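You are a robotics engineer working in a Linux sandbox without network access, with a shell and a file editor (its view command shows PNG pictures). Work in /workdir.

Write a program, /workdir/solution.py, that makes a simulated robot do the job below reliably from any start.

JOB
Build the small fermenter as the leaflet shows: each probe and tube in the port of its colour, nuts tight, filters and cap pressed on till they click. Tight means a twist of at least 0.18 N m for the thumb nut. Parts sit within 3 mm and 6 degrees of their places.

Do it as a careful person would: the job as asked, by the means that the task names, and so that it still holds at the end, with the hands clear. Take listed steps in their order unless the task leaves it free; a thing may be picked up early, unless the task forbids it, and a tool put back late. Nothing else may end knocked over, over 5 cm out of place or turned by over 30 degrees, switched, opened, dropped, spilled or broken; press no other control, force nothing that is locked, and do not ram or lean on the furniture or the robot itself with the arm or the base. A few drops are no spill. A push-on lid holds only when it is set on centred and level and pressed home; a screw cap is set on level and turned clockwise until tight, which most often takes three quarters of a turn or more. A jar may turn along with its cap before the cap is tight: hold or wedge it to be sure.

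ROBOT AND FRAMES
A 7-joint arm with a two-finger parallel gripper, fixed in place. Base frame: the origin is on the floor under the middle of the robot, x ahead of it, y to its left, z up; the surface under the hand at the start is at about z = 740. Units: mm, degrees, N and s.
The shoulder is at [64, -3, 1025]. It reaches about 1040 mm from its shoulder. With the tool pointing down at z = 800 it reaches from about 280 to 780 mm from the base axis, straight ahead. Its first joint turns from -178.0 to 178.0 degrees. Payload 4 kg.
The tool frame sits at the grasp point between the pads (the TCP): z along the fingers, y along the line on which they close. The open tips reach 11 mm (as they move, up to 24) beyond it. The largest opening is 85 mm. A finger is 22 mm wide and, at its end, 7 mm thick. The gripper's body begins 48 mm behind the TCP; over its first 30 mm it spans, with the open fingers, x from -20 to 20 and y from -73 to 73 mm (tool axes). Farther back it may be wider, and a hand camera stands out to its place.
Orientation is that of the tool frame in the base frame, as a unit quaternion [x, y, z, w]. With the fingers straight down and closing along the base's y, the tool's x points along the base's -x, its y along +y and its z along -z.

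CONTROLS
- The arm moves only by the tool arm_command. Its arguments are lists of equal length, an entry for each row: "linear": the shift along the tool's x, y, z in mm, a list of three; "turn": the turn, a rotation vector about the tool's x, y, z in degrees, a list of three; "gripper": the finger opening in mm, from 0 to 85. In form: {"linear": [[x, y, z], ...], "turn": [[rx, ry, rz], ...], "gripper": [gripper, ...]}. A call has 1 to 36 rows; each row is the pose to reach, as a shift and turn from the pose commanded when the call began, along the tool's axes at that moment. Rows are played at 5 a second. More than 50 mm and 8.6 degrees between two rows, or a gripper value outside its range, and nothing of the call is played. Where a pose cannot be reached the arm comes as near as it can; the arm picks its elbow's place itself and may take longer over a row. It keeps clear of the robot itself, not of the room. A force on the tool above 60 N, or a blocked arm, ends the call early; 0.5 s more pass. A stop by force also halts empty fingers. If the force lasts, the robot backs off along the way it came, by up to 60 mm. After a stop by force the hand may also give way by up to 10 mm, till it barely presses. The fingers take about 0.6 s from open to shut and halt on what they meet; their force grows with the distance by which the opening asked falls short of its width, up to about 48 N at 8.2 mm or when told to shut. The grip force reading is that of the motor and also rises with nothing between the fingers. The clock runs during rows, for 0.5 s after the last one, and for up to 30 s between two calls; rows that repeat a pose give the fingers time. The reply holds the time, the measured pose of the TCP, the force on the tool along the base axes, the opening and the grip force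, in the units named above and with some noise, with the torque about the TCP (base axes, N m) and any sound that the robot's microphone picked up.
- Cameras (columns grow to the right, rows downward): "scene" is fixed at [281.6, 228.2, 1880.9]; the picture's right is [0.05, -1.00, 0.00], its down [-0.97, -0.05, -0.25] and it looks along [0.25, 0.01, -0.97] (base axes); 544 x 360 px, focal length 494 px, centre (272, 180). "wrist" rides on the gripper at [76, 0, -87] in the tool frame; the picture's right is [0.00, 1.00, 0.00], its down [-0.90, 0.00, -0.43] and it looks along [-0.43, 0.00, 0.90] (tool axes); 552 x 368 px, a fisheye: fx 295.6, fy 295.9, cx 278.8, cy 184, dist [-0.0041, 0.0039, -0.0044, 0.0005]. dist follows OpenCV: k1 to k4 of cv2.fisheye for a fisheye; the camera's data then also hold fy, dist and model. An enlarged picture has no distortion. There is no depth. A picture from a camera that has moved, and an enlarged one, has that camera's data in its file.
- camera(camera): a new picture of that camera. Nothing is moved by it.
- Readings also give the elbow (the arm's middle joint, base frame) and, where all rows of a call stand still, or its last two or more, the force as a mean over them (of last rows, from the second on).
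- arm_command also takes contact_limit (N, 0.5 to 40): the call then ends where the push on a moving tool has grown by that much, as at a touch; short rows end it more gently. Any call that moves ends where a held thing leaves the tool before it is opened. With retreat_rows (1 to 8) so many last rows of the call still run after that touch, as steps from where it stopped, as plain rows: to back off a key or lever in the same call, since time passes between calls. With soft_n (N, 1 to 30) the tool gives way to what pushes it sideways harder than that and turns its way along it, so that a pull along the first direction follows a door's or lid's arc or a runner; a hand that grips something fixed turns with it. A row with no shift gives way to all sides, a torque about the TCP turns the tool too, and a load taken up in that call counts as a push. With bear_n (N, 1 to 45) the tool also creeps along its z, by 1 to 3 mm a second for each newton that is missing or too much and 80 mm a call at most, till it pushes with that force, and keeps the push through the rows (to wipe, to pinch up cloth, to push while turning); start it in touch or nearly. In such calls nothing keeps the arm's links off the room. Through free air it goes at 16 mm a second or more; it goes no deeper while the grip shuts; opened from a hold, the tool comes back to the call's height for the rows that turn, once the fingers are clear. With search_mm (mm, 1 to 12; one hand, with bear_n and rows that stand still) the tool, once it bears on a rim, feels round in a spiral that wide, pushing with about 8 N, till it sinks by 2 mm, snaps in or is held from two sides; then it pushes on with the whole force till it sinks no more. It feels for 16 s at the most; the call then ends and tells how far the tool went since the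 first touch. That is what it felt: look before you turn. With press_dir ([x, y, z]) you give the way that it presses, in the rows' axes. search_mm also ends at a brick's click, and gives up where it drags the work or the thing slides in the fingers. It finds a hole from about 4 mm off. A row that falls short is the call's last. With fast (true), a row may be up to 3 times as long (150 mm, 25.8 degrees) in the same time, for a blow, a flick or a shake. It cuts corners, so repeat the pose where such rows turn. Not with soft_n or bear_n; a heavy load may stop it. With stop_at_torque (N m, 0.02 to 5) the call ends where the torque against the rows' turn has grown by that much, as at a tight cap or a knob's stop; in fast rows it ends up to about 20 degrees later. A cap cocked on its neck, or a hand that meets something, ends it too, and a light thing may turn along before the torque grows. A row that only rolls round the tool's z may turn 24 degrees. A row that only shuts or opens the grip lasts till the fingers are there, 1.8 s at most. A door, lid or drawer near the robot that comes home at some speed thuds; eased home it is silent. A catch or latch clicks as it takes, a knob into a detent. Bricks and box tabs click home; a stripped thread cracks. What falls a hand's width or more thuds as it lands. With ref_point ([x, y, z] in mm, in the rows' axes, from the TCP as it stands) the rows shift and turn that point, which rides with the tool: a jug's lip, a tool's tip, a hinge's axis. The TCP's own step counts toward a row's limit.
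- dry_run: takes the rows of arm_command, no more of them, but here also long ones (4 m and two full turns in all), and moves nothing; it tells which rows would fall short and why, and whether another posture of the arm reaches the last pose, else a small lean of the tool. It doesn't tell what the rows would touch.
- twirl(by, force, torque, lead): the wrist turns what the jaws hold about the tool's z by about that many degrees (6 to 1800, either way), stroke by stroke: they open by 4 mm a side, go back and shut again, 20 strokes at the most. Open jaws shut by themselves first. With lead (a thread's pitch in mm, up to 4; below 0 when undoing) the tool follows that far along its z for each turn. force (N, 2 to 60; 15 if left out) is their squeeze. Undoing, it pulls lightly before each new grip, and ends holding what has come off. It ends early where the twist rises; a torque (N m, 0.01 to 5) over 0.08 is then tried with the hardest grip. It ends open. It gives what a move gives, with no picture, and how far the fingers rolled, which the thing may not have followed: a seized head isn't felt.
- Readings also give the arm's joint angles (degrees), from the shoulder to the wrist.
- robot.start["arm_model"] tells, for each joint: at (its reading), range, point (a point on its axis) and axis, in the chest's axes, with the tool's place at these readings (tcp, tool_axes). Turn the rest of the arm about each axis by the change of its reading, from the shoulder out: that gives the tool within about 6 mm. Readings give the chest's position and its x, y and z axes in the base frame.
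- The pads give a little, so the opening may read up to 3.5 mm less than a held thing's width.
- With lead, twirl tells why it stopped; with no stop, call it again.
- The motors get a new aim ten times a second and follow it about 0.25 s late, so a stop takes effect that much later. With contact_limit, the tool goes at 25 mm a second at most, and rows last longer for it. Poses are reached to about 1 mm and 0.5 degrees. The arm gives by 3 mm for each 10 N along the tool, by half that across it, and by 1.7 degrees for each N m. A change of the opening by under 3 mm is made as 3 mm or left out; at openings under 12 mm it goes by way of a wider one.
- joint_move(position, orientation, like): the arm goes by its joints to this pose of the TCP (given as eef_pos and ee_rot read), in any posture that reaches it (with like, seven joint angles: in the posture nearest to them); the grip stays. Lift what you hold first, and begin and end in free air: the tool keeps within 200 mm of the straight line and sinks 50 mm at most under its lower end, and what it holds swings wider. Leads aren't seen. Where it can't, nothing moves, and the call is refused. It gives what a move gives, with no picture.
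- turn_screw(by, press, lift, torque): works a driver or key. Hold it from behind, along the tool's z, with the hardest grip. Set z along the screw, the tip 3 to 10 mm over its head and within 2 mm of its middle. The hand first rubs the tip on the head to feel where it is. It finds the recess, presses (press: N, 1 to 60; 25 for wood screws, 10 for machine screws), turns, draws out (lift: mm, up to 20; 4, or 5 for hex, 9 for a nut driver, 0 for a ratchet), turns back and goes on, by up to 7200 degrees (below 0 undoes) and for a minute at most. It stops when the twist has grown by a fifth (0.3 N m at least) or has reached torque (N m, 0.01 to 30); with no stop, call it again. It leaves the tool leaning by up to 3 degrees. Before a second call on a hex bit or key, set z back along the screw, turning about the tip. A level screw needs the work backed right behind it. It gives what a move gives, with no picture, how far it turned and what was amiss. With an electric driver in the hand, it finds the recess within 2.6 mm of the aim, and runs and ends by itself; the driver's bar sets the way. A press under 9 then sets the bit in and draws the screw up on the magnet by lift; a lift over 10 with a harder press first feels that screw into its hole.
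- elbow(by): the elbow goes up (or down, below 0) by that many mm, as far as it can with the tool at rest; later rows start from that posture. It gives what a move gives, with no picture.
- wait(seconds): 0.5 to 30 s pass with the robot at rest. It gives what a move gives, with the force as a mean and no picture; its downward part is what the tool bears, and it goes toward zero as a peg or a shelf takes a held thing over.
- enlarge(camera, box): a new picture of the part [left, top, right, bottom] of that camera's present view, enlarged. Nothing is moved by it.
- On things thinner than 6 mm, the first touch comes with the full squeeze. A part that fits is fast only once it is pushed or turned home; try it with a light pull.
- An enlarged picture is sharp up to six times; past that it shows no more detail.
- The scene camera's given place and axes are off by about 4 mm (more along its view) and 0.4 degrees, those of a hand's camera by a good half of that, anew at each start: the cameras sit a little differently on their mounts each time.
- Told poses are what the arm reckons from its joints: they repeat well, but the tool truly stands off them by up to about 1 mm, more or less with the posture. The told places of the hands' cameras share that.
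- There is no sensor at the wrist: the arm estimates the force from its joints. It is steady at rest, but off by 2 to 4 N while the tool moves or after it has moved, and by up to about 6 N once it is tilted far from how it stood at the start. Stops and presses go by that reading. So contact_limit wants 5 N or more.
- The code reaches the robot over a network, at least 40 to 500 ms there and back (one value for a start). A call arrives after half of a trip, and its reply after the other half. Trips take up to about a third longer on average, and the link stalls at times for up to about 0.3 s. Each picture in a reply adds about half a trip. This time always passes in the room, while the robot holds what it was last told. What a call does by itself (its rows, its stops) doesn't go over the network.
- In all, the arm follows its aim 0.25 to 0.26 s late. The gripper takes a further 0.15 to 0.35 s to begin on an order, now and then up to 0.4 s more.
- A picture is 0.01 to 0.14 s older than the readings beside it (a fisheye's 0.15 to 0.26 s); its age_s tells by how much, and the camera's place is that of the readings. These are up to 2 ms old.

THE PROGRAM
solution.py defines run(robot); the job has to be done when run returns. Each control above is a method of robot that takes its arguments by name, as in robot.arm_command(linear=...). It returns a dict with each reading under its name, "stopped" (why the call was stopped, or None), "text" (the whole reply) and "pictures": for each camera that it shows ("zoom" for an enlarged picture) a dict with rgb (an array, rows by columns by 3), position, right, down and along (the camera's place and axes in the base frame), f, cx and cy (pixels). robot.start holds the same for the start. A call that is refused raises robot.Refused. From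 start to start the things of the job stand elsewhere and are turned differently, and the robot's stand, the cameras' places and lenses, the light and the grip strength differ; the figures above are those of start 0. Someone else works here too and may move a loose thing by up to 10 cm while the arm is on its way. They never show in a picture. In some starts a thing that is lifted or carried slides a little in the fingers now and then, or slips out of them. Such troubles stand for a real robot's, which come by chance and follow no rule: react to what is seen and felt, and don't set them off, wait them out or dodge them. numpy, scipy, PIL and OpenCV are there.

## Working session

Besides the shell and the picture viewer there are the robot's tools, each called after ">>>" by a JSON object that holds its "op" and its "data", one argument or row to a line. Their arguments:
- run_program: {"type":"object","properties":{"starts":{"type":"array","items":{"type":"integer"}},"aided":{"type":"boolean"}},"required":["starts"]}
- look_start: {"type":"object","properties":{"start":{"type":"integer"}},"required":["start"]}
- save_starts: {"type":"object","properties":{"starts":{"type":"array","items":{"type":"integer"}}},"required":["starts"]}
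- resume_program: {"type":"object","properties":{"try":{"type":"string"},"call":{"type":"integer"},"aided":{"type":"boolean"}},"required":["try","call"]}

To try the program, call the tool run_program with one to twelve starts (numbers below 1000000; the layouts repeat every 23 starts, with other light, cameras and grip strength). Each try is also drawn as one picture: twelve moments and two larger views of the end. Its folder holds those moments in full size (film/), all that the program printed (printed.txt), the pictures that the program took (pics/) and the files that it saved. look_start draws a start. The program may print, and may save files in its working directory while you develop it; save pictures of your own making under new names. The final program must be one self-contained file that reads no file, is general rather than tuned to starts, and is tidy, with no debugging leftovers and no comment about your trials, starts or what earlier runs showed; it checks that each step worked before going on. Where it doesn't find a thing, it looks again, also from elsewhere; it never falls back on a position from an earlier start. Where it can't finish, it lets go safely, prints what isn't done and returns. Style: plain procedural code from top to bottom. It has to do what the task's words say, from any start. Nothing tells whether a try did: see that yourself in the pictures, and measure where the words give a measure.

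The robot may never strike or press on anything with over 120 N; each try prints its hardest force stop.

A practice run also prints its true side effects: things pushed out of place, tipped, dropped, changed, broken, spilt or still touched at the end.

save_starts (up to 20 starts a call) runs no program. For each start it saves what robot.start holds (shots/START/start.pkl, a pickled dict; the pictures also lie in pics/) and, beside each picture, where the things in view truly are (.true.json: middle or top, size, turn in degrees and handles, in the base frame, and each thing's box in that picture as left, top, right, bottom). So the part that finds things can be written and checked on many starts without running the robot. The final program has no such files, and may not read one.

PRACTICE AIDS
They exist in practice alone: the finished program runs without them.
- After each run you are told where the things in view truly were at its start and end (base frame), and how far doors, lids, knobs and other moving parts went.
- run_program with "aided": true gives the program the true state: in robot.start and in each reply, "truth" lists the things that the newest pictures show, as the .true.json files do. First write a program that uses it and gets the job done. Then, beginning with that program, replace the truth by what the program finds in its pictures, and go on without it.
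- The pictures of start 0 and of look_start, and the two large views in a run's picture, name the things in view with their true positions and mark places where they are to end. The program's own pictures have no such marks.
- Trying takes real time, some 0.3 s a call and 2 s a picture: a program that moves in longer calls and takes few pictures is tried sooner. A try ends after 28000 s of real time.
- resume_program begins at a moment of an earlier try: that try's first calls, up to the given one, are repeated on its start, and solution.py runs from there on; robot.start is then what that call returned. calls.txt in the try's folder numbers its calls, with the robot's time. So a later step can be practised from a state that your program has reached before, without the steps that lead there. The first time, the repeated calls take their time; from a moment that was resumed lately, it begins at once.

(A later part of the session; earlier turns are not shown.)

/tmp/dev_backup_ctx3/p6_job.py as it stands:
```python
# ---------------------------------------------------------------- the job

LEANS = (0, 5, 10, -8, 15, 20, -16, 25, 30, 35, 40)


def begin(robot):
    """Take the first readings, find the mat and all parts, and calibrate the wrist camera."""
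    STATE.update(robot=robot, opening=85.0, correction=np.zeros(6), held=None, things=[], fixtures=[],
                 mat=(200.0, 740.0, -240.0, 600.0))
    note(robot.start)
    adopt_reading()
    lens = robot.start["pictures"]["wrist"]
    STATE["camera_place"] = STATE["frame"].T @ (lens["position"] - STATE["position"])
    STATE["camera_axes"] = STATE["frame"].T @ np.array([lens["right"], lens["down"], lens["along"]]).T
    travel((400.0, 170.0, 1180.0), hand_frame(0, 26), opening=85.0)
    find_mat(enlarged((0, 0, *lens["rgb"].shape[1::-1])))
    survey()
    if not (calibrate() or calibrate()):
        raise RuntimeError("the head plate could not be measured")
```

```bash
cd /workdir; cat dev/p3_find.py
```

```text
# ---------------------------------------------------------------- finding things from afar

def height_of(kind):
    return SHAPES[kind]["outer"][-1][1]


def radius_of(kind):
    return 22.0 if kind == "impeller" else max(r for r, _ in SHAPES[kind]["outer"])


def floor_of(kind):
    """The height at which a part's foot stands before it is fitted."""
    return TABLE + (RACK_FLOOR if kind in RACK else GASKET_STAND if kind == "gasket" else 0.0)


def colour_match(rgb, colour):
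    """From 0 to 1: how well pixel values fit a named colour."""
    light = np.log(np.asarray(rgb, np.float32) + 10.0) - STATE["white"]
    tint = np.stack([light.mean(-1), light[..., 0] - light[..., 1], light[..., 2] - light[..., 1]], -1)
    low, high = np.array(COLOURS[colour], np.float32).T
    excess = (tint - np.clip(tint, low, high)) / np.float32([0.2, 0.04, 0.04])
    return np.exp(-(excess ** 2).sum(-1))


def grid_pixels(pic, xs, ys, z):
    return project(pic, np.stack(np.meshgrid(xs, ys, [z], indexing="ij"), -1)[:, :, 0])


def find_mat(pic):
    """Take the white balance and the edges of the mat from a wide picture."""
    xs, ys = np.arange(100, 1000, 4.0), np.arange(-700, 1100, 4.0)
    plan = sample(pic["rgb"], grid_pixels(pic, xs, ys, TABLE))
    middle = plan[(xs > 350) & (xs < 650)][:, (ys > 0) & (ys < 500)].reshape(-1, 3)
    STATE["white"] = (np.median(np.log(middle + 10.0), axis=0) - MAT_TINT).astype(np.float32)
    green = cv2.morphologyEx((colour_match(plan, "mat") > 0.4).astype(np.uint8), cv2.MORPH_OPEN, np.ones((5, 5)))
    _, labels, stats, _ = cv2.connectedComponentsWithStats(green)
    i, j = np.nonzero(labels == 1 + np.argmax(stats[1:, cv2.CC_STAT_AREA]))
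    STATE["mat"] = (*np.percentile(xs[i], [0.2, 99.8]), *np.percentile(ys[j], [0.2, 99.8]))


def fingers_mask(pic):
    """1 where a wrist picture shows the room, and 0 where it shows the hand."""
    if "room" not in pic:
        pic["room"] = np.ones(pic["rgb"].shape[:2], np.float32)
        axes = np.array(pic["told"][1:]).T @ STATE["camera_axes"].T
        points = hand_points(pic["opening"])
        points = points[(points[:, 2] > -62) & (points[:, 0] < 30)] - STATE["camera_place"]
        for uv in project(pic, pic["told"][0] + points @ axes.T):
            if np.abs(uv).max() < 1e4:
                cv2.circle(pic["room"], (int(uv[0]), int(uv[1])), int(pic["f"] / 28), 0.0, -1)
    return pic["room"]


def ring_kernels(inner, outer, step):
    """A ring of unit weight, plain and times the doubled angle of its normal."""
    reach = int(outer / step) + 2
    x, y = np.meshgrid(*[np.arange(-reach, reach + 1) * step] * 2)
    r = np.hypot(x, y) + 1e-6
    ring = np.clip(1 - np.abs(r - np.clip(r, inner, outer)) / step, 0, 1)
    ring /= ring.sum()
    return [k.astype(np.float32) for k in (ring, ring * (x * x - y * y) / r ** 2, ring * 2 * x * y / r ** 2)]


def likeness_map(pic, kind, xs, ys):
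    """For each place of a grid: how much a picture looks like that part standing there; NaN where it can't tell."""
    step, shape = xs[1] - xs[0], SHAPES[kind]
    inner, outer, z, colour = shape["patch"]
    uv = grid_pixels(pic, xs, ys, floor_of(kind) + z)
    room, patch = sample(fingers_mask(pic), uv), ring_kernels(inner, outer, step)[0]
    seen = cv2.filter2D(room, -1, patch, borderType=cv2.BORDER_CONSTANT)
    score = cv2.filter2D(room * colour_match(sample(pic["rgb"], uv), colour), -1, patch,
                         borderType=cv2.BORDER_CONSTANT) / np.maximum(seen, 0.1)
    if kind not in RACK:
        rims, edges = [(r, h) for r, h in shape["rims"] if h >= z - 6], 0.0
        for r, h in rims:
            field = edge_field(dict(rgb=sample(pic["rgb"], grid_pixels(pic, xs, ys, floor_of(kind) + h))), 1.0)
            kernels = ring_kernels(r, r, step)
            edges += r ** 0.5 * sum(cv2.filter2D(field[..., i], -1, kernels[i + 1]) for i in range(2))
        score = np.sqrt(np.maximum(score, 0)) * edges / sum(r ** 0.5 for r, _ in rims)
    return np.where(seen > (0.6 if outer > 30 else 0.95), score, np.nan)


def pooled_map(pics, kind, xs, ys):
    """The likeness of a part at each place, from the two pictures that show it best."""
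    maps = np.full((len(pics) + 1, len(xs), len(ys)), -1.0, np.float32)
    for index, pic in enumerate(pics):
        coarse = sample(fingers_mask(pic), grid_pixels(pic, xs[::10], ys[::10], floor_of(kind) + height_of(kind))) > 0
        if coarse.any():
            i, j = (slice(max(0, 10 * k.min() - 10), 10 * k.max() + 10) for k in np.nonzero(coarse))
            likeness = np.nan_to_num(likeness_map(pic, kind, xs[i], ys[j]), nan=-1.0)
            maps[index, i, j] = cv2.dilate(likeness.astype(np.float32), np.ones((3, 3))) if len(pics) > 1 else likeness
    second, best = np.sort(maps, axis=0)[-2:]
    return np.where(second > -1, 0.65 * best + 0.35 * second, 0.9 * best)


def find_rack(pics, kinds):
    """Place and bearing of the rack, from the colours of the heads that stand in it."""
    near, far, right, left = STATE["mat"]
    xs, ys = np.arange(near, far + 120, 2.0), np.arange(right - 80, left + 80, 2.0)
    maps = {kind: pooled_map(pics, kind, xs, ys).clip(0, 1) for kind in kinds}
    best = (-1.0, None, None)
    for yaw in range(-180, 180, 2):
        total = 0.0
        for kind, likeness in maps.items():
            offset = spin(yaw)[:2, :2] @ RACK[kind] / 2.0
            total = total + np.roll(likeness, -np.round(offset).astype(int), axis=(0, 1)) / len(maps)
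        i, j = np.unravel_index(np.argmax(total), total.shape)
        if total[i, j] > best[0]:
            best = (float(total[i, j]), np.array([xs[i], ys[j], TABLE + RACK_FLOOR]), yaw)
    return best[1:]


def candidates(pics, kind, box, count, but=None):
    """The likeliest places of a part within a box (near, far, right, left), away from the things already known."""
    xs, ys = np.arange(box[0] - 70, box[1] + 70, 1.0), np.arange(box[2] - 70, box[3] + 70, 1.0)
    likeness = pooled_map(pics, kind, xs, ys)
    likeness[(xs < box[0]) | (xs > box[1])] = likeness[:, (ys < box[2]) | (ys > box[3])] = -1.0
    found, taken = [], [(x, y, outer) for x, y, _, outer, _ in obstacles(but) if outer > 8]
    for _ in range(count):
        for x, y, radius in taken:
            cv2.circle(likeness, (int(y - ys[0]), int(x - xs[0])), int(radius + 0.4 * radius_of(kind)), -1.0, -1)
        i, j = np.unravel_index(np.argmax(likeness), likeness.shape)
        found.append((float(likeness[i, j]), np.array([xs[i], ys[j], floor_of(kind)])))
        taken = [(xs[i], ys[j], radius_of(kind))]
    return found


# ---------------------------------------------------------------- finding a part that has toppled

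def resting(kind, place, tilt, toward):
    """Foot and frame of a part that rests on the table with its middle over a place and its top tilted toward a bearing."""
    frame = Rotation.from_euler("ZY", [toward, tilt], degrees=True).as_matrix()
    lowest = min(z * frame[2, 2] - r * abs(frame[2, 0]) for r, z in SHAPES[kind]["outer"])
    return np.r_[place[:2] - frame[:2, 2] * height_of(kind) / 2, TABLE - lowest], frame


def colour_marks(kind, foot, frame, eye):
    """Points at which the eye should see a toppled part's colour, points beside those, and points along its axis."""
    radii, heights = np.array(SHAPES[kind]["outer"], float).T
    side, zs = unit(np.cross(frame[:, 2], eye - foot)), np.linspace(1.5, heights[-1] - 1.5, 40)
    axis, widths = foot + zs[:, None] * frame[:, 2], np.interp(zs, heights, radii)[:, None]
    depth = np.max([np.minimum(zs - start, end - zs) for start, end in FALLEN[kind][2]], axis=0)
    within = [(axis + share * widths * side)[depth > 1] for share in (-0.6, -0.3, 0.3, 0.6)]
    beside = [(axis + sign * (radii.max() + 3) * side)[depth > 1] for sign in (-1, 1)]
    return np.vstack(within), np.vstack(beside + [axis[depth < -8]]), axis


def overhead(pic, centre, reach, step):
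    """A picture redrawn, step mm to a pixel, as from a camera at the same place that looks straight down."""
    grid, eye = np.arange(-reach + step / 2, reach, step), pic["position"]
    uv = grid_pixels(pic, centre[0] + grid, centre[1] + grid, centre[2])
    return dict(rgb=sample(pic["rgb"], uv), room=sample(fingers_mask(pic), uv), position=eye, right=NORTH, down=EAST,
                along=-UP, f=(eye[2] - centre[2]) / step, cx=(reach + eye[1] - centre[1]) / step,
                cy=(reach + eye[0] - centre[0]) / step)


def correlate(image, offsets, weights):
    """At each pixel, the weighted mean of an image over a pattern of pixel offsets (column, row)."""
    offsets = np.round(offsets).astype(int)
    reach = np.abs(offsets).max()
    kernel = np.zeros((2 * reach + 1, 2 * reach + 1), np.float32)
    np.add.at(kernel, (offsets[:, 1] + reach, offsets[:, 0] + reach), weights)
    return cv2.filter2D(np.ascontiguousarray(image, np.float32), -1, kernel / len(offsets), borderType=cv2.BORDER_CONSTANT)


def toppled_guesses(pic, thing, centre, reach, step):
    """For each way that a part may lie: its likeliest place in a picture, as likeness, foot and frame; best first."""
    kind, eye = thing["kind"], pic["position"]
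    centre, size = np.r_[centre[:2], TABLE + radius_of(kind)], max(radius_of(kind), height_of(kind) / 2)
    view = overhead(pic, centre, reach + size + 5, step)
    field, middle = edge_field(view, 1.2) * view["room"][..., None], project(view, centre)
    layers = (colour_match(view["rgb"], FALLEN[kind][1]) * view["room"], 1 - colour_match(view["rgb"], "mat"))
    free = np.zeros(layers[0].shape, np.float32)
    cv2.circle(free, middle.astype(int).tolist(), int(reach / step), 1.0, -1)
    free[:max(0, int(project(view, (STATE["mat"][0], 0, centre[2]))[1]))] = 0.0
    for x, y, _, outer, top in obstacles(but=thing):
        for z in np.linspace(TABLE, top, 6):
            cv2.circle(free, project(view, (x, y, z)).astype(int).tolist(), int(outer / step), 0.0, -1)
    guesses = []
    for tilt in FALLEN[kind][0]:
        for toward in np.arange(0, 360, min(15.0, 200 / size)) if tilt < 180 else (0.0,):
            foot, frame = resting(kind, centre, tilt, toward)
            uv, _, doubled = edge_directions(view, outline(SHAPES[kind], foot, frame[:, 2], eye))
            edges = sum(correlate(field[..., i], uv - middle, doubled[:, i]) for i in range(2))
            within, beside, solid = (correlate(layers[i], project(view, points) - middle, 1.0)
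                                     for i, points in zip((0, 0, 1), colour_marks(kind, foot, frame, eye)))
            likeness = free * np.maximum(within - beside, 0) * solid * (0.2 + edges)
            i, j = np.unravel_index(np.argmax(likeness), likeness.shape)
            guesses.append((float(likeness[i, j]), foot + step * np.r_[i + 0.5 - middle[1], j + 0.5 - middle[0], 0], frame))
    return sorted(guesses, key=lambda guess: -guess[0])
```

```bash
cd /workdir; cat dev/p4_close.py
```

```text
# ---------------------------------------------------------------- what stands where

def things(kind=None, where=("loose", "fitted")):
    return [t for t in STATE["things"] if t["where"] in where and kind in (None, t["kind"])]


def the(kind):
    return things(kind, ("loose", "held", "fitted"))[0]


def at(thing, offset):
    """A place given in a thing's own axes; for the vessel and the plate, x points to the triangle."""
    return thing["foot"] + thing["frame"] @ np.asarray(offset, float)


def middle_of(thing):
    return at(thing, (0, 0, height_of(thing["kind"]) / 2))


def yaw_of(thing):
    """How a thing is turned; for one that has toppled, the bearing toward which it has tipped."""
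    return wrap(bearing(thing["frame"][:, 1]) - 90)


def tilt_of(frame):
    return float(np.degrees(np.arccos(np.clip(frame[2, 2], -1, 1))))


def toppled(thing):
    return tilt_of(thing["frame"]) > 30


def columns_of(thing):
    """Upright tubes that together hold a thing."""
    kind = thing["kind"]
    if toppled(thing):
        axis = [at(thing, (0, 0, z)) for z in np.linspace(0, height_of(kind), 9)]
        return [(x, y, 0, radius_of(kind), z + radius_of(kind)) for x, y, z in axis]
    if kind == "vessel":
        tubes = [((0, 0, 12), 0, 85), ((0, 0, 40), 0, 11), ((0, 0, 105), 50, 66)]
        tubes += [(polar(STUD_CIRCLE, a, 136), 0, 4) for a in STUDS]
    elif kind == "gasket":
        tubes = [((0, 0, 5), 52, 67)]
    else:
        tubes = [((0, 0, 13), 0, 22)] if kind == "impeller" else []
        tubes += [(polar(PORT_CIRCLE, a, 16), 0, 12) for a in PORTS.values()] if kind == "plate" else []
        widest = 0
        for r, z in SHAPES[kind]["outer"][::-1]:
            if r > widest:
                tubes, widest = tubes + [((0, 0, z), 0, r)], r
    return [(*at(thing, top)[:2], inner, outer, at(thing, top)[2]) for top, inner, outer in tubes]


def obstacles(but=None):
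    return STATE["fixtures"] + [c for thing in things() if thing is not but for c in columns_of(thing)]


# ---------------------------------------------------------------- measuring things from near by

SLIDING = np.eye(6)[[0, 1]]
SLIDING_AND_TURNING = np.eye(6)[[0, 1, 5]]
SLIDING_AND_TIPPING = np.eye(6)[[0, 1, 3, 4]]
KEYED = {"plate": 360, "vessel": 360, "impeller": 60}


def triangle(foot, frame, base, z):
    corners = [foot + frame @ corner for corner in ((base, 10, z), (base, -10, z), (base + 14, 0, z))]
    return np.vstack([segment(corners[i - 1], corners[i], 0.7) for i in range(3)])


def keyed_edges(kind, foot, frame):
    """The edges that tell how a thing is turned."""
    axis = frame[:, 2]
    if kind == "plate":
        edges = [circle(foot + frame @ polar(STUD_CIRCLE, a, 10), 4.7, axis, 0.7) for a in STUDS]
        edges += [circle(foot + frame @ polar(PORT_CIRCLE, a, z), r, axis, 2.5) for a in PORTS.values()
                  for r, z in ((8.5, 16), (12.05, 15.5))]
        return np.vstack(edges + [triangle(foot, frame, 63.5, 10)])
    if kind == "vessel":
        edges = [circle(foot + frame @ polar(STUD_CIRCLE, a, z), r, axis, 0.7) for a in STUDS
                 for r, z in ((2.8, 136), (4, 134.8))]
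        return np.vstack(edges + [triangle(foot, frame, 65.2, 12.2)])
    return np.vstack([segment(foot + frame @ spin(a) @ (13, side, 13), foot + frame @ spin(a) @ (22, side, 13))
                      for a in range(0, 360, 60) for side in (-0.8, 0.8)])


def seen_edges(kind, foot, frame, pic, others=()):
    """A part's edges as this picture would show them, with the hand and other things in the way."""
    eye, shape = pic["position"], SHAPES[kind]
    edges = outline(shape, foot, frame[:, 2], eye)
    if kind in KEYED:
        edges = np.vstack([edges, unhidden(keyed_edges(kind, foot, frame), eye, [(shape, foot, frame[:, 2])])])
    if kind in RACK and the(kind)["where"] == "loose" and tilt_of(frame) < 30:
        edges = edges[edges[:, 2] > TABLE + RACK_TOP]
    edges = unhidden(edges, eye, [(SHAPES[t["kind"]], t["foot"], t["frame"][:, 2]) for t in others])
    if len(edges) and (kind != pic["held"] or radius_of(kind) > 30):
        edges = edges[sample(fingers_mask(pic), project(pic, edges[:, :3])) > 0.5]
    return edges


def model_of(kind, pic, others=()):
    return lambda foot, frame: seen_edges(kind, foot, frame, pic, others)


def neighbours(thing, pic):
    """The things that may hide part of this one in a picture."""
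    sight = unit(pic["position"] - thing["foot"])
    near = []
    for other in things(where=("loose", "held", "fitted")):
        offset = middle_of(other) - thing["foot"]
        if other is not thing and np.linalg.norm(np.cross(offset, sight)) < radius_of(thing["kind"]) + 100:
            near.append(other)
    return near


def colour_share(pic, kind, foot, frame):
    """How much of a part's face, or of its side if it has toppled, has the colour that it should have."""
    if tilt_of(frame) > 30:
        points, colour = colour_marks(kind, foot, frame, pic["position"])[0], FALLEN[kind][1]
    elif "patch" in SHAPES[kind]:
        inner, outer, z, colour = SHAPES[kind]["patch"]
        points = np.vstack([circle(foot + z * frame[:, 2], r, frame[:, 2]) for r in np.linspace(inner, outer, 4)[1:]])
    else:
        return 1.0
    points = in_view(pic, points)[:, :3]
    return float(colour_match(sample(pic["rgb"], project(pic, points)), colour).mean()) if len(points) else 0.0


def best_yaw(pic, kind, foot):
    blur = max(1.0, 1.2 * pixels_per_mm(pic, foot))
    return max(np.arange(0, KEYED[kind], 1.5), key=lambda a: agreement(pic, keyed_edges(kind, foot, spin(a)), blur))


def measure(thing, pic, reach, turned=False):
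    """Fit a thing that rests at its known height. Returns its foot, its frame and the agreement."""
    kind, foot, frame = thing["kind"], thing["foot"], spin(yaw_of(thing))
    model = model_of(kind, pic, neighbours(thing, pic))
    if toppled(thing):
        return fit(pic, model, foot, thing["frame"], SLIDING_AND_TURNING, [5, 5, 5], reach)
    if kind in RACK:
        return fit(pic, model, foot, frame, SLIDING_AND_TIPPING, [4, 4, 0.2, 0.2], reach)
    if kind not in KEYED:
        return fit(pic, model, foot, frame, SLIDING, [5, 5], reach)
    if turned:
        foot = fit(pic, lambda f, _: outline(SHAPES[kind], f, UP, pic["position"]), foot, frame, SLIDING, [5, 5], reach)[0]
        frame, reach = spin(best_yaw(pic, kind, foot)), 3
    return fit(pic, model, foot, frame, SLIDING_AND_TURNING, [5, 5, 5], reach)


def sighted(thing, pic, reach, turned=False):
    """Measure a thing in a picture and, if it is really there, keep its place. Returns the agreement, or else zero."""
    foot, frame, score = measure(thing, pic, reach, turned)
    if score < SEEN or colour_share(pic, thing["kind"], foot, frame) < 0.3:
        return 0.0
    thing.update(foot=foot, frame=frame)
    return score


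def snap_of(thing, margin):
    kind = thing["kind"]
    if toppled(thing):
        return snap(middle_of(thing), max(radius_of(kind), 0.5 * height_of(kind)) + margin)
    return snap(at(thing, (0, 0, 0.6 * height_of(kind))), max(radius_of(kind), 0.35 * height_of(kind)) + margin)


def nearest_picture(pics, point):
    return min(pics, key=lambda pic: np.linalg.norm(project(pic, point) - np.array(pic["rgb"].shape[1::-1]) * (0.5, 0.42)))


def stand_columns(pic, gasket):
    """Where the rails of the gasket's stand run out under it."""
    points = np.array([at(gasket, polar(r, a)) for r in (36, 42, 47, 71, 76) for a in range(0, 360, 4)])
    rails = colour_match(sample(pic["rgb"], project(pic, points)), "white") > 0.5
    return [(x, y, 0, 2.5, z) for x, y, z in points[rails]]


def survey_spots():
    """Places whose views together cover the mat."""
    near, far, right, left = STATE["mat"]
    ys = np.linspace(right + 135, left - 135, 4)
    return [(near + 140, y, TABLE + 10) for y in ys] + [(far - 105, y, TABLE + 10) for y in ys[::-1]]


def survey(swivel=0.0):
    """Look over the whole mat and take stock of all that stands there."""
    near, far, right, left = STATE["mat"]
    pics = [pic for pic in (look_from_above(spot, 400, 205, swivel) for spot in survey_spots()) if pic]
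    STATE["things"] = [thing for thing in things() if thing["where"] == "fitted" or toppled(thing)]
    known = [thing["kind"] for thing in things()]
    if len(set(RACK) - set(known)) > 1:
        STATE["rack"] = find_rack(pics, [kind for kind in RACK if kind not in known and kind != "shaft"])
    origin, yaw = STATE["rack"]
    STATE["fixtures"] = [(*(origin + spin(yaw) @ (v, u, 0))[:2], 0, 30, TABLE + RACK_TOP)
                         for v in (3, 45) for u in (-75, -37, 0, 37, 75)]
    racked = [dict(kind=kind, foot=origin + spin(yaw) @ (*hole, 0), frame=LEVEL, where="loose")
              for kind, hole in RACK.items() if kind not in known]
    STATE["things"] += racked
    for thing in racked:
        sighted(thing, nearest_picture(pics, at(thing, (0, 0, 70))), 9)
    for kind, count in LOOSE.items():
        for _, foot in candidates(pics, kind, (near - 10, far + 25, right - 10, left + 10), count - known.count(kind)):
            thing, pic = dict(kind=kind, foot=foot, frame=LEVEL, where="loose"), nearest_picture(pics, foot)
            STATE["things"].append(thing)
            sighted(thing, pic, 6, turned=True)
            STATE["fixtures"] += stand_columns(pic, thing) if kind == "gasket" else []


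def sighting(thing, pic, foot, frame, reach):
    """Try a pose of a part on a picture. Returns the agreement, a little more if it stands, and the pose found."""
    thing.update(foot=foot, frame=frame)
    score = sighted(thing, pic, reach, turned=True)
    return score * (1.0 if toppled(thing) else 1.1), thing["foot"], thing["frame"]


def adopt(thing, sightings):
    """Give a part the pose of the best of some sightings, and return that one."""
    best = max(sightings, key=lambda one: one[0])
    thing.update(foot=best[1], frame=best[2])
    return best


def rest_sightings(thing, pic):
    """Sightings of a part in all the ways that it may rest about its place, from a close picture."""
    kind, middle = thing["kind"], middle_of(thing)
    guesses = toppled_guesses(pic, thing, middle, 12, max(0.35, height_of(kind) / 140))
    poses = [(np.r_[middle[:2], floor_of(kind)], LEVEL, 10)] * (kind not in RACK)
    for tilt in FALLEN[kind][0]:
        poses += [(foot, frame, 0) for _, foot, frame in guesses if abs(tilt_of(frame) - tilt) < 1][:4]
    return [sighting(thing, pic, *pose) for pose in poses]


def examine(thing, spot):
    """Look round a spot for a part, standing or lying, and closely at the likeliest places; returns the sightings."""
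    kind, (x, y, _), sightings = thing["kind"], spot, []
    pic = look_from_above(spot, 400, 205)
    if pic is None:
        return sightings
    places = [(1.0, np.array([x, y, floor_of(kind)]))]
    if "patch" in SHAPES[kind]:
        places = candidates([pic], kind, (x - 150, x + 150, y - 150, y + 150), 2, but=thing)
    for likeness, foot in places:
        thing.update(foot=foot, frame=LEVEL)
        sightings += [sighting(thing, snap_of(thing, 20), foot, LEVEL, 12)] if likeness > 0.1 else []
    for likeness, foot, frame in toppled_guesses(pic, thing, spot, 200, 1.6)[:1] if kind in FALLEN else ():
        thing.update(foot=foot, frame=frame)
        sightings += rest_sightings(thing, snap_of(thing, 20)) if likeness > 0.12 else []
    return sightings


def seek(thing):
    """Look for a part round the place where it was last seen, then all over the mat. Returns the agreement, or zero."""
    kind, (x, y, _) = thing["kind"], middle_of(thing)
    best = (0.0, np.array([x, y, floor_of(kind)]), spin(yaw_of(thing)))
    for spot in [(x, y, TABLE + 10)] + sorted(survey_spots(), key=lambda spot: span(spot, (x, y))):
        best = adopt(thing, [best] + examine(thing, spot))
        if best[0] > CLEAR:
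            break
    if best[0] and (toppled(thing) or kind in PUSH_ON):
        pic = look_from_above(middle_of(thing), 200, max(radius_of(kind), height_of(kind) / 2) + 20)
        best = adopt(thing, [(SEEN, *best[1:])] + rest_sightings(thing, pic)) if pic else best
    return best[0]


def shift_assembly(base, foot, frame):
    """Move the vessel and all that is fitted to it, so that one of them, the base, gets a new pose."""
    turn, origin = spin(bearing(frame[:, 0]) - yaw_of(base)), base["foot"]
    for thing in things(where=("fitted",)):
        thing.update(foot=foot + turn @ (thing["foot"] - origin), frame=turn @ thing["frame"])


def resight(pic):
    """Measure anew where the vessel stands, by itself and its head plate; false if it isn't seen there."""
    vessel = the("vessel")
    edges = np.vstack([seen_edges(t["kind"], t["foot"], t["frame"], pic, neighbours(t, pic))
                       for t in [vessel] + things("plate", ("fitted",))])
    places, directions = (edges[:, :3] - vessel["foot"]) @ vessel["frame"], edges[:, 3:] @ vessel["frame"]
    if len(edges) < 40:
        return False
    fits = [fit(pic, lambda f, r: np.hstack([f + places @ r.T, directions @ r.T]), vessel["foot"],
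                spin(turn) @ vessel["frame"], SLIDING_AND_TURNING, [4, 4, 2], 4) for turn in (0, -3, 3)]
    foot, frame, score = max(fits, key=lambda result: result[2] + 0.02 * (result is fits[0]))
    if score < 0.38:
        return False
    shift_assembly(vessel, foot, frame)
    return True


def find_assembly():
    """Look at the vessel from above; if it isn't where it was, look round for it, from several sides."""
    vessel = the("vessel")
    base = (things("plate", ("fitted",)) + [vessel])[0]
    for swivel in (0, 50, -50, 25):
        pic = look_from_above(at(vessel, (0, 0, 100)), 330 if STATE["held"] else 240, 105, swivel)
        if pic and resight(pic):
            return
        pic = look_from_above(at(vessel, (0, 0, 60)), 400, 220, swivel)
        foot, frame, score = measure(base, pic, 115, turned=True) if pic else (None, None, 0.0)
        if score > 0.3:
            shift_assembly(base, foot, frame)
    raise RuntimeError("the vessel was not found")


def calibrate():
    """Find how the wrist camera truly sits, from views of the head plate from several sides."""
    plate, views = the("plate"), []
    marks = np.array([polar(STUD_CIRCLE, a, 10) for a in (0, *STUDS)] + [polar(PORT_CIRCLE, a, 16) for a in PORTS.values()])
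    for distance, swivel in ((320, 0), (190, 0), (200, 75), (320, 75), (200, -75), (320, -75), (180, 35), (180, -35)):
        pic = look_from_above(at(plate, (0, 0, 10)), distance, 100, swivel)
        if pic is not None:
            foot, frame, score = fit(pic, lambda f, r: keyed_edges("plate", f, r), plate["foot"], plate["frame"],
                                     np.eye(6), [5, 5, 5, 1, 1, 2], 10)
            if score > 0.5:
                views.append((pic, project(pic, foot + marks @ frame.T)))
            else:
                views.clear()
                seek(plate)
    if len(views) < 4:
        return False

    def misfit(x):
        parts = [x[:6] / (2.5, 2.5, 3.5, 0.3, 0.3, 0.3), [(x[8] - TABLE) / 0.7], x[10:] / 0.25]
        for (pic, uv), slack in zip(views, x[10:].reshape(-1, 3)):
            parts.append((project(corrected(pic, x[:6]), x[6:9] + slack + marks @ spin(x[9]).T) - uv).ravel() / 0.3)
        return np.concatenate(parts)

    best = least_squares(misfit, np.r_[np.zeros(6), plate["foot"], yaw_of(plate), np.zeros(3 * len(views))]).x
    if np.abs(best[10:]).max() > 1.5:
        return False
    STATE["correction"] = best[:6]
    plate.update(foot=np.array([best[6], best[7], TABLE]), frame=spin(best[9]))
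    return True
```

```bash
cd /workdir; cat dev/p5_hand.py
```

```text
# ---------------------------------------------------------------- choosing a grip

def grip_pose(kind, foot, heading, lean, offset=(0, 0)):
    """The pose of the hand that holds an upright part there; offset shifts the part along the tool's x and y."""
    width, low = GRIPS[kind]
    frame, slope = hand_frame(heading, lean), np.sin(np.radians(lean))
    across = offset[0] - np.clip(25 * slope, -6.5, 6.5)
    crossing = low + 11 * abs(slope) + across * slope
    return foot + crossing * UP - frame @ (across, offset[1], tip_depth(width)), frame


def pose_cost(position, frame, opening, rise, columns, wanted=5.0):
    """How poor a pose is, for the arm there and higher up, and for the room round the hand on its way out."""
    over = position + rise * UP
    cost = max(awkwardness(position, frame), awkwardness(over, frame))
    if cost == np.inf:
        return cost
    room, top = hand_clearance(position, frame, opening, columns), gate(over, frame, TABLE + 240)
    if room > 0.5 and span(over, top) > 5:
        room = min([room] + [hand_clearance(p, frame, opening, columns) for p in np.linspace(over, top, 6)[1:5]])
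    return cost + (max(0.0, wanted - room) / 1.2) ** 2 + max(0.0, 15 - room) / 30 if room > 0.5 else np.inf


def plan_grip(thing, seat, rise, fall=0.0, turn=None):
    """The best way to take a part and bring it to a seat that it enters from rise mm higher; None if there is none.

    With fall, the hand may stay up to that far over the seat. With turn, the part has to arrive turned by so much."""
    kind, columns = thing["kind"], obstacles(but=thing)
    width, low = GRIPS[kind]
    headings = np.arange(0, 360, 10.0)
    takes = yaw_of(thing) + 90 + np.arange(0, 360, 60.0) if kind == "impeller" else headings - (turn or 0)
    offsets = [(0, 0)] if kind in KEYED else [(0, 0), (3.5, 0), (-3.5, 0)]
    offsets = [(0, 59.5), (0, -59.5)] if kind == "gasket" else offsets
    best = dict(cost=np.inf)
    for lean, offset in itertools.product(LEANS, offsets):
        base = (lean / 14) ** 2 + (0.6 if lean < 0 else 0.0) + (offset[0] / 3) ** 2
        if base >= best["cost"]:
            continue
        taking = np.array([pose_cost(*grip_pose(kind, thing["foot"], h, lean, offset), width + 14,
                                     height_of(kind) - low + HOVER, columns) for h in takes])
        for height in np.arange(0, fall + 1, 3.0):
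            if base + taking.min() + height / 8 >= best["cost"]:
                break
            giving = np.array([pose_cost(*grip_pose(kind, seat + height * UP, h, lean, offset), width + 6,
                                         rise - height, columns) for h in headings])
            i, j = (np.argmin(taking), np.argmin(giving)) if turn is None else [np.argmin(taking + giving)] * 2
            cost = base + taking[i] + giving[j] + height / 8
            if cost < best["cost"]:
                best = dict(cost=cost, lean=lean, offset=offset, take=takes[i], give=headings[j], fall=height)
    return best if best["cost"] < np.inf else None


def pinch_pose(kind, foot, frame, side, lean, pinch):
    """The pose of the hand that pinches a toppled part, or one that it has raised.

    The camera is toward the part's top (side 0) or its foot (side 180); pinch is the place of the part's axis on the
    pads, as across them and up from their tips."""
    hand = hand_frame(bearing(frame[:, 1]) - 90 + side, lean)
    return foot + FALLEN[kind][3] * frame[:, 2] - hand @ (pinch[0], 0, tip_depth(GRIPS[kind][0]) - pinch[1]), hand


def tipping_grips(kind, foot, frame, tilt, columns):
    """The grips by which a toppled part can be brought to a lesser tilt: cost, side, leans before and after, pinch."""
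    pinches, grips = np.array(list(itertools.product(np.arange(-10, 10.1, 0.5), np.arange(1, 12.1, 0.5)))), []
    for side, lean in itertools.product((0, 180), range(-40, 61, 5)):
        after = lean + (tilt_of(frame) - tilt) * (-1 if side else 1)
        margins = np.minimum(11 - np.abs(pinches[:, 0]), pinches[:, 1]) * (-41 < after < 61)
        for angle, (origin, axes) in ((lean, (foot, frame)), (after, resting(kind, foot, tilt, 0))):
            sine, cosine = np.sin(np.radians(angle)), np.cos(np.radians(angle))
            tips = origin[2] + FALLEN[kind][3] * axes[2, 2] - 11 * abs(sine) - pinches @ (sine, cosine)
            margins *= tips >= TABLE + 1
        if margins.max() > 0:
            pinch = pinches[np.argmax(margins)]
            pose = pinch_pose(kind, foot, frame, side, lean, pinch)
            cost = pose_cost(*pose, GRIPS[kind][0] + 14, 2 * radius_of(kind) + HOVER, columns)
            cost += 6 / margins.max() + ((lean - 10) / 35) ** 2 + ((after - 10) / 35) ** 2 + (0 if side else 1)
            grips.append((cost, side, lean, after, pinch))
    return sorted((grip for grip in grips if grip[0] < np.inf), key=lambda grip: grip[0])


def lying_ends(thing, place, tilt):
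    """The ways to lay a part on a place at a tilt, each as the cost of raising it further, a foot and a frame."""
    ends = []
    for toward in range(0, 360, 20):
        pose = resting(thing["kind"], place, tilt, toward)
        grips = tipping_grips(thing["kind"], *pose, 90 if tilt > 100 else 0, obstacles(but=thing))
        ends.append((grips[0][0] if grips else np.inf, *pose))
    return ends


def plan_tipping(thing, ends, rise):
    """The best way to take a toppled part and bring it to one of some ends; None if there is none."""
    kind, columns, best = thing["kind"], obstacles(but=thing), dict(cost=np.inf)
    grips = tipping_grips(kind, thing["foot"], thing["frame"], tilt_of(ends[0][2]), columns)
    for (taking, side, lean, after, pinch), (extra, foot, frame) in itertools.product(grips, ends):
        if taking + extra < best["cost"]:
            pose = pinch_pose(kind, foot, frame, side, after, pinch)
            cost = taking + extra + pose_cost(*pose, GRIPS[kind][0] + 6, rise, columns)
            if cost < best["cost"]:
                best = dict(cost=cost, take=(side, lean, pinch), give=bearing(pose[1][:, 0]), lean=after,
                            foot=foot, axis=frame[:, 2])
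    return best if best["cost"] < np.inf else None


# ---------------------------------------------------------------- taking, holding and letting go

def feel(position, frame=None, limit=8.0, step=4.0):
    """Move gently to a pose; true if it is reached without meeting anything."""
    return not move(position, frame, step=step, contact_limit=limit)["stopped"]


def set_opening(opening):
    return move(opening=opening)["opening"]


def follow_hand():
    """Keep the place of the held part up with the hand."""
    thing = STATE["held"]
    if thing:
        thing.update(foot=STATE["position"] + STATE["frame"] @ thing["grip"][0], frame=STATE["frame"] @ thing["grip"][1])


def note_grip(thing, foot, frame):
    thing.update(foot=foot, frame=frame, grip=(STATE["frame"].T @ (foot - STATE["position"]), STATE["frame"].T @ frame))


def grasp(thing, position, frame, rise, middle):
    """Come down from rise mm over a pose, shut the fingers on a part and lift it; false if they don't get hold.

    The point of the part that the fingers centre between them is given as middle."""
    width = GRIPS[thing["kind"]][0]
    move(position + (rise + 6) * UP, frame, step=10.0)
    if feel(position, step=5.0) or STATE["position"][2] < position[2] + 2.5:
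        move(position, rest=1)
        if width - 4.5 < set_opening(width - 10) < width + 2:
            STATE["held"], thing["where"] = thing, "held"
            note_grip(thing, thing["foot"], thing["frame"])
            thing["grip"][0][1] -= (STATE["frame"].T @ (middle - STATE["position"]))[1]
            move(position + (RACK_TOP + 8 if thing["kind"] in RACK else 25) * UP, step=8.0)
            return True
        set_opening(width + 14)
    move(position + (rise + HOVER) * UP, step=15.0)
    return False


def take(thing, plan):
    """Go over a standing part, look at it once more and take it; false if it is not as planned."""
    kind, before, yaw = thing["kind"], thing["foot"], yaw_of(thing)
    width, low = GRIPS[kind]
    position, frame = grip_pose(kind, before, plan["take"], plan["lean"], plan["offset"])
    travel(position + (height_of(kind) - low + HOVER) * UP, frame, opening=min(85.0, width + 14))
    if not sighted(thing, snap_of(thing, 14), 10, turned=kind == "impeller"):
        return False
    turned = wrap((yaw_of(thing) - yaw) * 360 / KEYED[kind]) * KEYED[kind] / 360 if kind in KEYED else 0.0
    if span(before, thing["foot"]) > 7 or abs(turned) > 6:
        return False
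    middle = at(thing, (0, 0, low + 8))
    thing["home"] = (np.r_[middle[:2], thing["foot"][2]], plan["take"] + turned, plan["lean"])
    position, frame = grip_pose(kind, *thing["home"], plan["offset"])
    return grasp(thing, position, frame, height_of(kind) - low, middle - plan["offset"][1] * frame[:, 1])


def take_toppled(thing, plan):
    """Go over a toppled part, look at it once more and take it; false if it is not as planned."""
    kind, before, rise = thing["kind"], middle_of(thing), 2 * radius_of(thing["kind"])
    position, frame = pinch_pose(kind, thing["foot"], thing["frame"], *plan["take"])
    travel(position + (rise + HOVER) * UP, frame, opening=GRIPS[kind][0] + 14)
    if not sighted(thing, snap_of(thing, 14), 6) or span(before, middle_of(thing)) > 7:
        return False
    position, frame = pinch_pose(kind, thing["foot"], thing["frame"], *plan["take"])
    thing["home"] = (thing["foot"], bearing(frame[:, 0]), plan["take"][1], thing["frame"][:, 2])
    return grasp(thing, position, frame, rise, at(thing, (0, 0, FALLEN[kind][3])))


def check_load():
    """Measure how the held part now sits between the fingers, where it may have slid; false if it isn't seen there."""
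    thing = STATE["held"]
    follow_hand()
    kind = thing["kind"]
    pic = snap(middle_of(thing), max(radius_of(kind), 0.4 * height_of(kind)) + 14)
    model, (x, y, z) = model_of(kind, pic), STATE["frame"].T
    pinch = STATE["position"] + (tip_depth(GRIPS[kind][0]) - 8) * z
    freedoms = [np.r_[axis, 0, 0, 0] for axis in (x, y, z)]
    freedoms += [np.r_[np.cross(np.radians(axis), thing["foot"] - pinch), axis] for axis in (x, y)]
    freedoms += [np.r_[0, 0, 0, UP]] if kind == "plate" else []
    tipping = 1.0 if kind in RACK else 0.3
    firm = fit(pic, model, thing["foot"], thing["frame"], freedoms, [0.5, 0.5, 0.2, tipping, tipping, 1][:len(freedoms)], 0)
    starts = []
    for angle in np.arange(-20, 21, 2.5):
        turn = Rotation.from_rotvec(angle * y, degrees=True).as_matrix()
        foot, frame = pinch + turn @ (firm[0] - pinch), turn @ firm[1]
        edges = model(foot, frame)
        shift = best_shift(pic, edges, x, z, 11)
        starts.append((agreement(pic, edges + np.r_[shift, 0, 0, 0], 1.5) - abs(angle) / 400, foot + shift, frame))
    slid = fit(pic, model, *max(starts, key=lambda start: start[0])[1:], freedoms, [2, 1, 2, 1, 2, 2][:len(freedoms)], 0)
    foot, frame, score = slid if slid[2] > firm[2] + 0.07 else firm
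    if score > 0.3:
        note_grip(thing, foot, frame)
    return score > 0.3


def carrying_pose(foot, heading, lean, axis=UP, yaw=None):
    """The pose of the hand that puts the held part on a place, upright unless another axis is given."""
    place, axes = STATE["held"]["grip"]
    frame = hand_frame(heading, lean)
    frame = Rotation.align_vectors([axis], [frame @ axes[:, 2]])[0].as_matrix() @ frame
    if yaw is not None:
        frame = spin(yaw - bearing(frame @ axes[:, 0])) @ frame
    return foot - frame @ place, frame


def let_go(where, foot):
    """Open the fingers a little and draw the hand up, clear of the part."""
    follow_hand()
    thing, STATE["held"] = STATE["held"], None
    width, low = GRIPS[thing["kind"]]
    thing.update(where=where, foot=foot, frame=thing["frame"] if toppled(thing) else spin(yaw_of(thing)))
    set_opening(width + 6)
    clear = STATE["aim"][2] + height_of(thing["kind"]) - low + 28
    move(gate(STATE["aim"], STATE["aim_frame"], clear), step=10.0, rest=1)


def set_down(foot, *hold):
    """Put the held part down on a place and let go of it; hold is the rest of a carrying pose."""
    rise = HOVER + (RACK_TOP if STATE["held"]["kind"] in RACK else 0)
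    travel(*carrying_pose(foot + rise * UP, *hold))
    check_load()
    move(*carrying_pose(foot + (rise - 12) * UP, *hold), step=8.0)
    feel(*carrying_pose(foot - UP, *hold), limit=10.0, step=3.0)
    let_go("loose", foot)


def free_place(thing):
    """A place near a part that is easy to reach and has plenty of room round it."""
    near, far, right, left = STATE["mat"]
    columns = np.array(obstacles(but=thing))

    def cost(place):
        gap = np.min(np.hypot(columns[:, 0] - place[0], columns[:, 1] - place[1]) - columns[:, 3])
        crowding = max(0.0, 90 - gap) + max(0.0, 200 - span(place, the("vessel")["foot"]))
        return crowding + max(0.0, abs(span(place, SHOULDER) - 490) - 110) + span(place, thing["foot"]) / 20

    places = itertools.product(np.arange(near + 60, far - 90, 15.0), np.arange(right + 80, left - 80, 15.0), [TABLE])
    return np.array(min(places, key=cost))


def put_aside(thing, place, turn=None):
    """Move a loose part to a place from which it is easier to fit; false if it could not be taken."""
    plan = plan_grip(thing, place, HOVER, turn=turn)
    if not plan or not take(thing, plan):
        return False
    set_down(place, plan["give"], plan["lean"])
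    return True
```

```bash
cd /workdir; cat dev/p6_job.py
```

```text
# ---------------------------------------------------------------- bringing a part to its seat

def seat_of(step):
    _, angle, radius, height, _, _ = step
    return at(the("vessel"), polar(radius, angle, height))


def snap_assembly():
    return snap(at(the("vessel"), (0, 0, 115 if things("gasket", ("fitted",)) else 75)), 100)


def find_again(thing, attempt):
    """Look for a part again; where that doesn't help, take stock of the whole mat from another side."""
    if not seek(thing) or attempt % 4 == 3:
        survey((35.0, 0.0, -35.0)[attempt % 3])


def helpful_turn(plate, step, turn, cost):
    """By how much to turn the head plate where it lies, if that eases its way to the vessel; else None."""
    best = (cost - 3, None)
    for part in (50, -50, 90, -90, 140, -140):
        first = plan_grip(plate, plate["foot"], HOVER, turn=part)
        second = first and plan_grip(plate, seat_of(step), step[4] + HOVER, turn=turn - part)
        if second and first["cost"] / 2 + second["cost"] < best[0]:
            best = (first["cost"] / 2 + second["cost"], part)
    return best[1]


def clear_round_vessel():
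    """Move aside the parts that the hand could hardly get at once the head plate is on."""
    vessel = the("vessel")
    for thing in things(where=("loose",)):
        if thing["kind"] not in (*RACK, "plate") and not toppled(thing) and span(thing["foot"], vessel["foot"]) < 260:
            place = free_place(thing)
            STATE["fixtures"] += [(*vessel["foot"][:2], 0, 83, TABLE + 135), (*vessel["foot"][:2], 0, 55, TABLE + 210)]
            plan = plan_grip(thing, place, HOVER)
            del STATE["fixtures"][-2:]
            if (not plan or plan["cost"] > 12) and not put_aside(thing, place) and seek(thing) and not toppled(thing):
                put_aside(thing, free_place(thing))


def pick_up(thing, step):
    """Take a standing part for a step and return the plan for its grip, or else make it easier to take."""
    kind, _, _, _, mouth, fall = step
    turn = yaw_of(the("vessel")) - yaw_of(thing) if kind == "plate" else None
    plan = plan_grip(thing, seat_of(step), mouth + HOVER, fall, turn)
    cost = plan["cost"] if plan else np.inf
    part = helpful_turn(thing, step, turn, cost) if kind == "plate" and cost > 12 else None
    if part:
        put_aside(thing, thing["foot"], part)
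    elif plan:
        if kind == "plate":
            travel(*grip_pose(kind, seat_of(step) + (mouth + HOVER) * UP, plan["give"], plan["lean"]), opening=85.0)
            resight(snap_assembly())
        return plan if take(thing, plan) else None
    elif kind not in (*RACK, "plate", "gasket"):
        put_aside(thing, free_place(thing))
    return None


def plan_raising(thing, step):
    """The way to stand a toppled part up, or else to lay it so that this is easier; None if there is none.

    A part from the rack can't stand on the mat and goes straight to its seat: only such a plan has a fall."""
    kind, place, mouth = thing["kind"], free_place(thing), step[4]
    if kind in RACK:
        ends = [(fall / 5, seat_of(step) + fall * UP, spin(turn))
                for fall in range(0, min(15, mouth - 20) + 1, 5) for turn in range(0, 360, 10)]
        plan = plan_tipping(thing, ends, mouth + HOVER)
        plan = plan and dict(plan, fall=plan["foot"][2] - seat_of(step)[2])
    else:
        plan = plan_tipping(thing, [(0.0, place, spin(turn)) for turn in range(0, 360, 10)], HOVER)
    for tilt in FALLEN[kind][0]:
        if tilt < tilt_of(thing["frame"]) + 5 and (not plan or plan["cost"] > 28):
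            plan = plan_tipping(thing, lying_ends(thing, place, tilt), HOVER) or plan
    return plan


def raise_part(thing, step):
    """Take a toppled part. If it can go straight to its seat, return the plan; else put it down, as upright as can be."""
    plan = plan_raising(thing, step)
    if plan and take_toppled(thing, plan):
        if "fall" in plan:
            return plan
        set_down(plan["foot"], plan["give"], plan["lean"], plan["axis"])
    return None


def fetch(step):
    """Take a loose part for a step and lift it. Returns the plan for its grip."""
    for attempt in range(10):
        loose = sorted(things(step[0], ("loose",)), key=lambda thing: span(thing["foot"], SHOULDER))
        thing = loose[attempt // 2 % len(loose)]
        plan = raise_part(thing, step) if toppled(thing) else pick_up(thing, step)
        if plan:
            return plan
        find_again(thing, attempt)
    raise RuntimeError("the %s could not be taken" % step[0])


def insert(step, plan):
    """Bring the held part over its seat and feel it in, searching round if it meets a rim; true if it went in."""
    kind, _, _, _, mouth, slide = step
    thing, enough = STATE["held"], max(plan["fall"] + 2.0, 0.0 if slide else 0.4 * mouth)

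    def pose(height):
        yaw = yaw_of(the("vessel")) if kind == "plate" else None
        return carrying_pose(seat_of(step) + height * UP, plan["give"], plan["lean"], yaw=yaw)

    def height_left():
        follow_hand()
        return thing["foot"][2] - seat_of(step)[2]

    for attempt in range(3):
        travel(*pose(mouth + HOVER))
        check_load()
        if kind != "plate" and (attempt == 2 or not resight(snap_assembly())):
            find_assembly()
            travel(*pose(mouth + HOVER))
            check_load()
        move(*pose(mouth + 5), step=8.0, rest=1)
        feel(*pose(plan["fall"] or -1.2), limit=9.0 + 3.0 * attempt, step=3.0)
        if height_left() > enough:
            check_load()
        if height_left() > enough and not slide:
            move(rest=3, bear_n=12.0, search_mm=4.0, press_dir=(-STATE["aim_frame"][2]).tolist())
            aim_here()
            if plan["fall"] + 2.0 < height_left() < mouth - 5:
                feel(STATE["aim"] - (height_left() - plan["fall"]) * UP, limit=9.0, step=3.0)
        if -3.0 < height_left() < enough:
            return True
        move(STATE["aim"] + 3 * UP, rest=1)
        if not feel(STATE["aim"] + (mouth + HOVER - height_left()) * UP, limit=10.0) and height_left() < mouth - 3:
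            return True
    return False


def in_place(thing, pic):
    """Whether a picture shows a fitted part on its seat."""
    kind = thing["kind"]
    foot, frame, score = measure(thing, pic, 2, turned=kind == "impeller")
    return score > 0.3 and span(foot, thing["foot"]) < 2.8 and colour_share(pic, kind, foot, frame) > 0.25


def confirm(thing):
    """Look at a part that has been let go on its seat, from other sides too if need be."""
    if resight(snap_assembly()) and in_place(thing, snap_of(thing, 14)):
        return True
    for swivel in (0, 60, -60):
        pic = look_from_above(at(the("vessel"), (0, 0, 115)), 230, 100, swivel)
        if pic and resight(pic) and in_place(thing, snap_of(thing, 14)):
            return True
    return False


# ---------------------------------------------------------------- tightening and pressing

def plan_strokes(nut, place):
    """The lean, first heading and length of the longest easy clockwise stroke round a nut."""
    columns, outward, best = obstacles(but=nut), bearing(place - SHOULDER), (-np.inf, None)
    for lean in (0, 6, 9, 12, 15, 18, 21, 25):
        ends = []
        for way in (5, -5):
            angle = 0
            while abs(angle) < 145:
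                position, frame = grip_pose("nut", place, outward + angle, lean)
                if stretch(position, frame) > LONGEST_STRETCH - 8 or pose_cost(position, frame, 34, 0, columns, 0) > 12:
                    break
                angle += way
            ends.append(angle - np.sign(way) * 5)
        if ends[0] - ends[1] - 3 * lean > best[0] and ends[0] - ends[1] > 50:
            best = (ends[0] - ends[1] - 3 * lean, (lean, outward + ends[0], ends[0] - ends[1] - 15))
    if best[1] is None:
        raise RuntimeError("a nut is out of reach for turning")
    return best[1]


def turn_nut(place, lean, heading, stroke, pace):
    """One stroke on a nut, from and back to a heading; returns how far the hand turned before the twist stopped it."""
    width = GRIPS["nut"][0]
    set_opening(width - 10)
    stopped = turn_about(place, -stroke, PITCH * stroke / 360, pace, stop_at_torque=TIGHT)["stopped"]
    turned = (heading - bearing(STATE["aim_frame"][:, 0]) + 20) % 360 - 20
    if stopped:
        turn_about(place, -np.clip(stroke + 15 - turned, 1, PROOF))
    set_opening(width + 8)
    behind = min(turned + PROOF, stroke) if stopped else stroke
    move(*grip_pose("nut", place - PITCH * behind / 360 * UP, heading - behind, lean))
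    turn_about(place, behind, -PITCH * behind / 360, pace)
    return turned


def tighten(nut):
    """Turn a nut down stroke by stroke, until three strokes in a row are soon stopped by its twist."""
    width, low = GRIPS["nut"]
    lean, heading, stroke = plan_strokes(nut, nut["foot"] + (1 - low) * UP)
    position, frame = grip_pose("nut", nut["foot"] + 20 * UP, heading - stroke / 2, lean)
    travel(gate(position, frame, position[2]), frame, opening=width + 8)
    if not resight(snap_assembly()):
        raise RuntimeError("the vessel was not seen before a nut was turned")
    place = nut["foot"] + (1.4 - low) * UP
    if not feel(*grip_pose("nut", place, heading - stroke / 2, lean)):
        move(*grip_pose("nut", place, heading - stroke / 2, lean))
    turn_about(place, stroke / 2)
    total, resisted = 0.0, 0
    while resisted < 3 and total < 1.7 * 360 * THREAD_RUN / PITCH:
        turned = turn_nut(place, lean, heading, stroke, 8.4 if lean or resisted else 23.0)
        resisted = resisted + 1 if turned < min(50, stroke - 5) else 0
        total += max(turned, 60)
    turn_about(place, -stroke / 2)
    move(gate(STATE["aim"], STATE["aim_frame"], STATE["aim"][2] + 35), step=10.0, rest=1)
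    nut["foot"] = nut["foot"] - THREAD_RUN * UP
    if resisted < 3 or not confirm(nut):
        raise RuntimeError("a nut did not come tight on the head plate")


def clicked():
    return "snap" in STATE["heard"] or "click" in STATE["heard"]


def press_home(thing):
    """Press a cap or a filter down with the finger tips, harder and harder, till it clicks."""
    face, opening = PUSH_ON[thing["kind"]]
    columns, poses = obstacles(but=thing), []
    for lean, heading in itertools.product((0, 6, 10, 14, 20), range(0, 360, 15)):
        frame = hand_frame(heading, lean)
        offset = face * UP - frame @ (-11 if lean else 0, 0, tip_depth(opening))
        poses.append((pose_cost(thing["foot"] + offset, frame, opening, HOVER, columns) + (lean / 8) ** 2, offset, frame))
    for cost, offset, frame in sorted(poses, key=lambda pose: pose[0])[:3]:
        if clicked() or cost == np.inf:
            break
        travel(thing["foot"] + offset + HOVER * UP, frame, opening=opening)
        resight(snap_assembly())
        position = thing["foot"] + offset
        move(position + 9 * UP, step=8.0)
        feel(position - UP, step=3.0)
        for depth in np.arange(3.0, 48.0, 2.5):
            if clicked() or STATE["reading"]["force"][2] > 50 or STATE["position"][2] < position[2] - 5:
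                break
            if move(position - depth * UP, step=1.3, rest=1)["stopped"]:
                break
        move(position + (HOVER + 15) * UP, step=6.0, rest=1)
    thing["foot"] = thing["foot"] - UP
    if not clicked():
        raise RuntimeError("the %s did not click" % thing["kind"])


# ---------------------------------------------------------------- the job

def lose_load(step, attempt):
    """See where a part went that has left the fingers. Returns it if it has slid onto its seat, or else None."""
    follow_hand()
    thing, STATE["held"] = STATE["held"], None
    below, level = np.r_[middle_of(thing)[:2], floor_of(thing["kind"])], spin(yaw_of(thing))
    if thing["kind"] == step[0] and span(below, seat_of(step)) < 10:
        thing.update(where="fitted", foot=seat_of(step), frame=level)
        if confirm(thing):
            return thing
    thing.update(where="loose", foot=below, frame=level)
    find_again(thing, attempt)
    return None


def bring(step):
    """Take a part and put it on its seat. Returns the part, or None if it didn't go in or was seen elsewhere."""
    if step[0] == "plate":
        clear_round_vessel()
    plan = fetch(step)
    thing, STATE["heard"] = STATE["held"], ""
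    if not insert(step, plan):
        set_down(*thing["home"])
        find_assembly()
        return None
    let_go("fitted", seat_of(step))
    if not confirm(thing):
        seated, thing["where"] = dict(thing), "loose"
        if seek(thing) > CLEAR:
            return None
        thing.update(seated)
        print("The %s went in by feel but was not made out on its seat." % step[0])
    return thing


def install(step):
    """Do one step of the leaflet, anew if the part is lost on the way or won't go in."""
    for attempt in range(6):
        try:
            thing = bring(step)
        except LookupError:
            thing = lose_load(step, attempt)
        if thing:
            if step[0] == "nut":
                tighten(thing)
            if step[0] in PUSH_ON:
                press_home(thing)
            return
    raise RuntimeError("the %s could not be fitted" % step[0])


def begin(robot):
    """Take the first readings, find the mat and all parts, and calibrate the wrist camera."""
    STATE.update(robot=robot, opening=85.0, correction=np.zeros(6), held=None, things=[], fixtures=[], heard="",
                 mat=(200.0, 740.0, -240.0, 600.0), aim=np.zeros(3), park=(np.array([400.0, 170.0, 1180.0]), hand_frame(0, 26)))
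    note(robot.start)
    lens = robot.start["pictures"]["wrist"]
    STATE["camera_place"] = STATE["frame"].T @ (lens["position"] - STATE["position"])
    STATE["camera_axes"] = STATE["frame"].T @ np.array([lens["right"], lens["down"], lens["along"]]).T
    travel(*STATE["park"], opening=85.0)
    find_mat(enlarged((0, 0, *lens["rgb"].shape[1::-1])))
    survey()
    if not (calibrate() or calibrate()):
        raise RuntimeError("the head plate could not be measured")
    the("vessel")["where"] = "fitted"
    find_assembly()


def put_back():
    """Put the held part back where it was taken, or else lower it where it is and let go."""
    try:
        set_down(*STATE["held"]["home"])
    except RuntimeError:
        feel(np.r_[STATE["aim"][:2], TABLE], step=15.0)
        let_go("loose", STATE["held"]["foot"])


def withdraw():
    """Put down what is still held, and take the hand away."""
    try:
        if STATE["held"]:
            put_back()
        travel(*STATE["park"])
    except (LookupError, RuntimeError, STATE["robot"].Refused) as trouble:
        print("The hand could not be cleared away:", trouble)


def run(robot):
    left = list(STEPS)
    try:
        begin(robot)
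        while left:
            install(left[0])
            left.pop(0)
    except (RuntimeError, robot.Refused) as trouble:
        print("Stopped, as %s. Not done: %s." % (trouble, ", ".join(step[0] for step in left)))
    withdraw()
```

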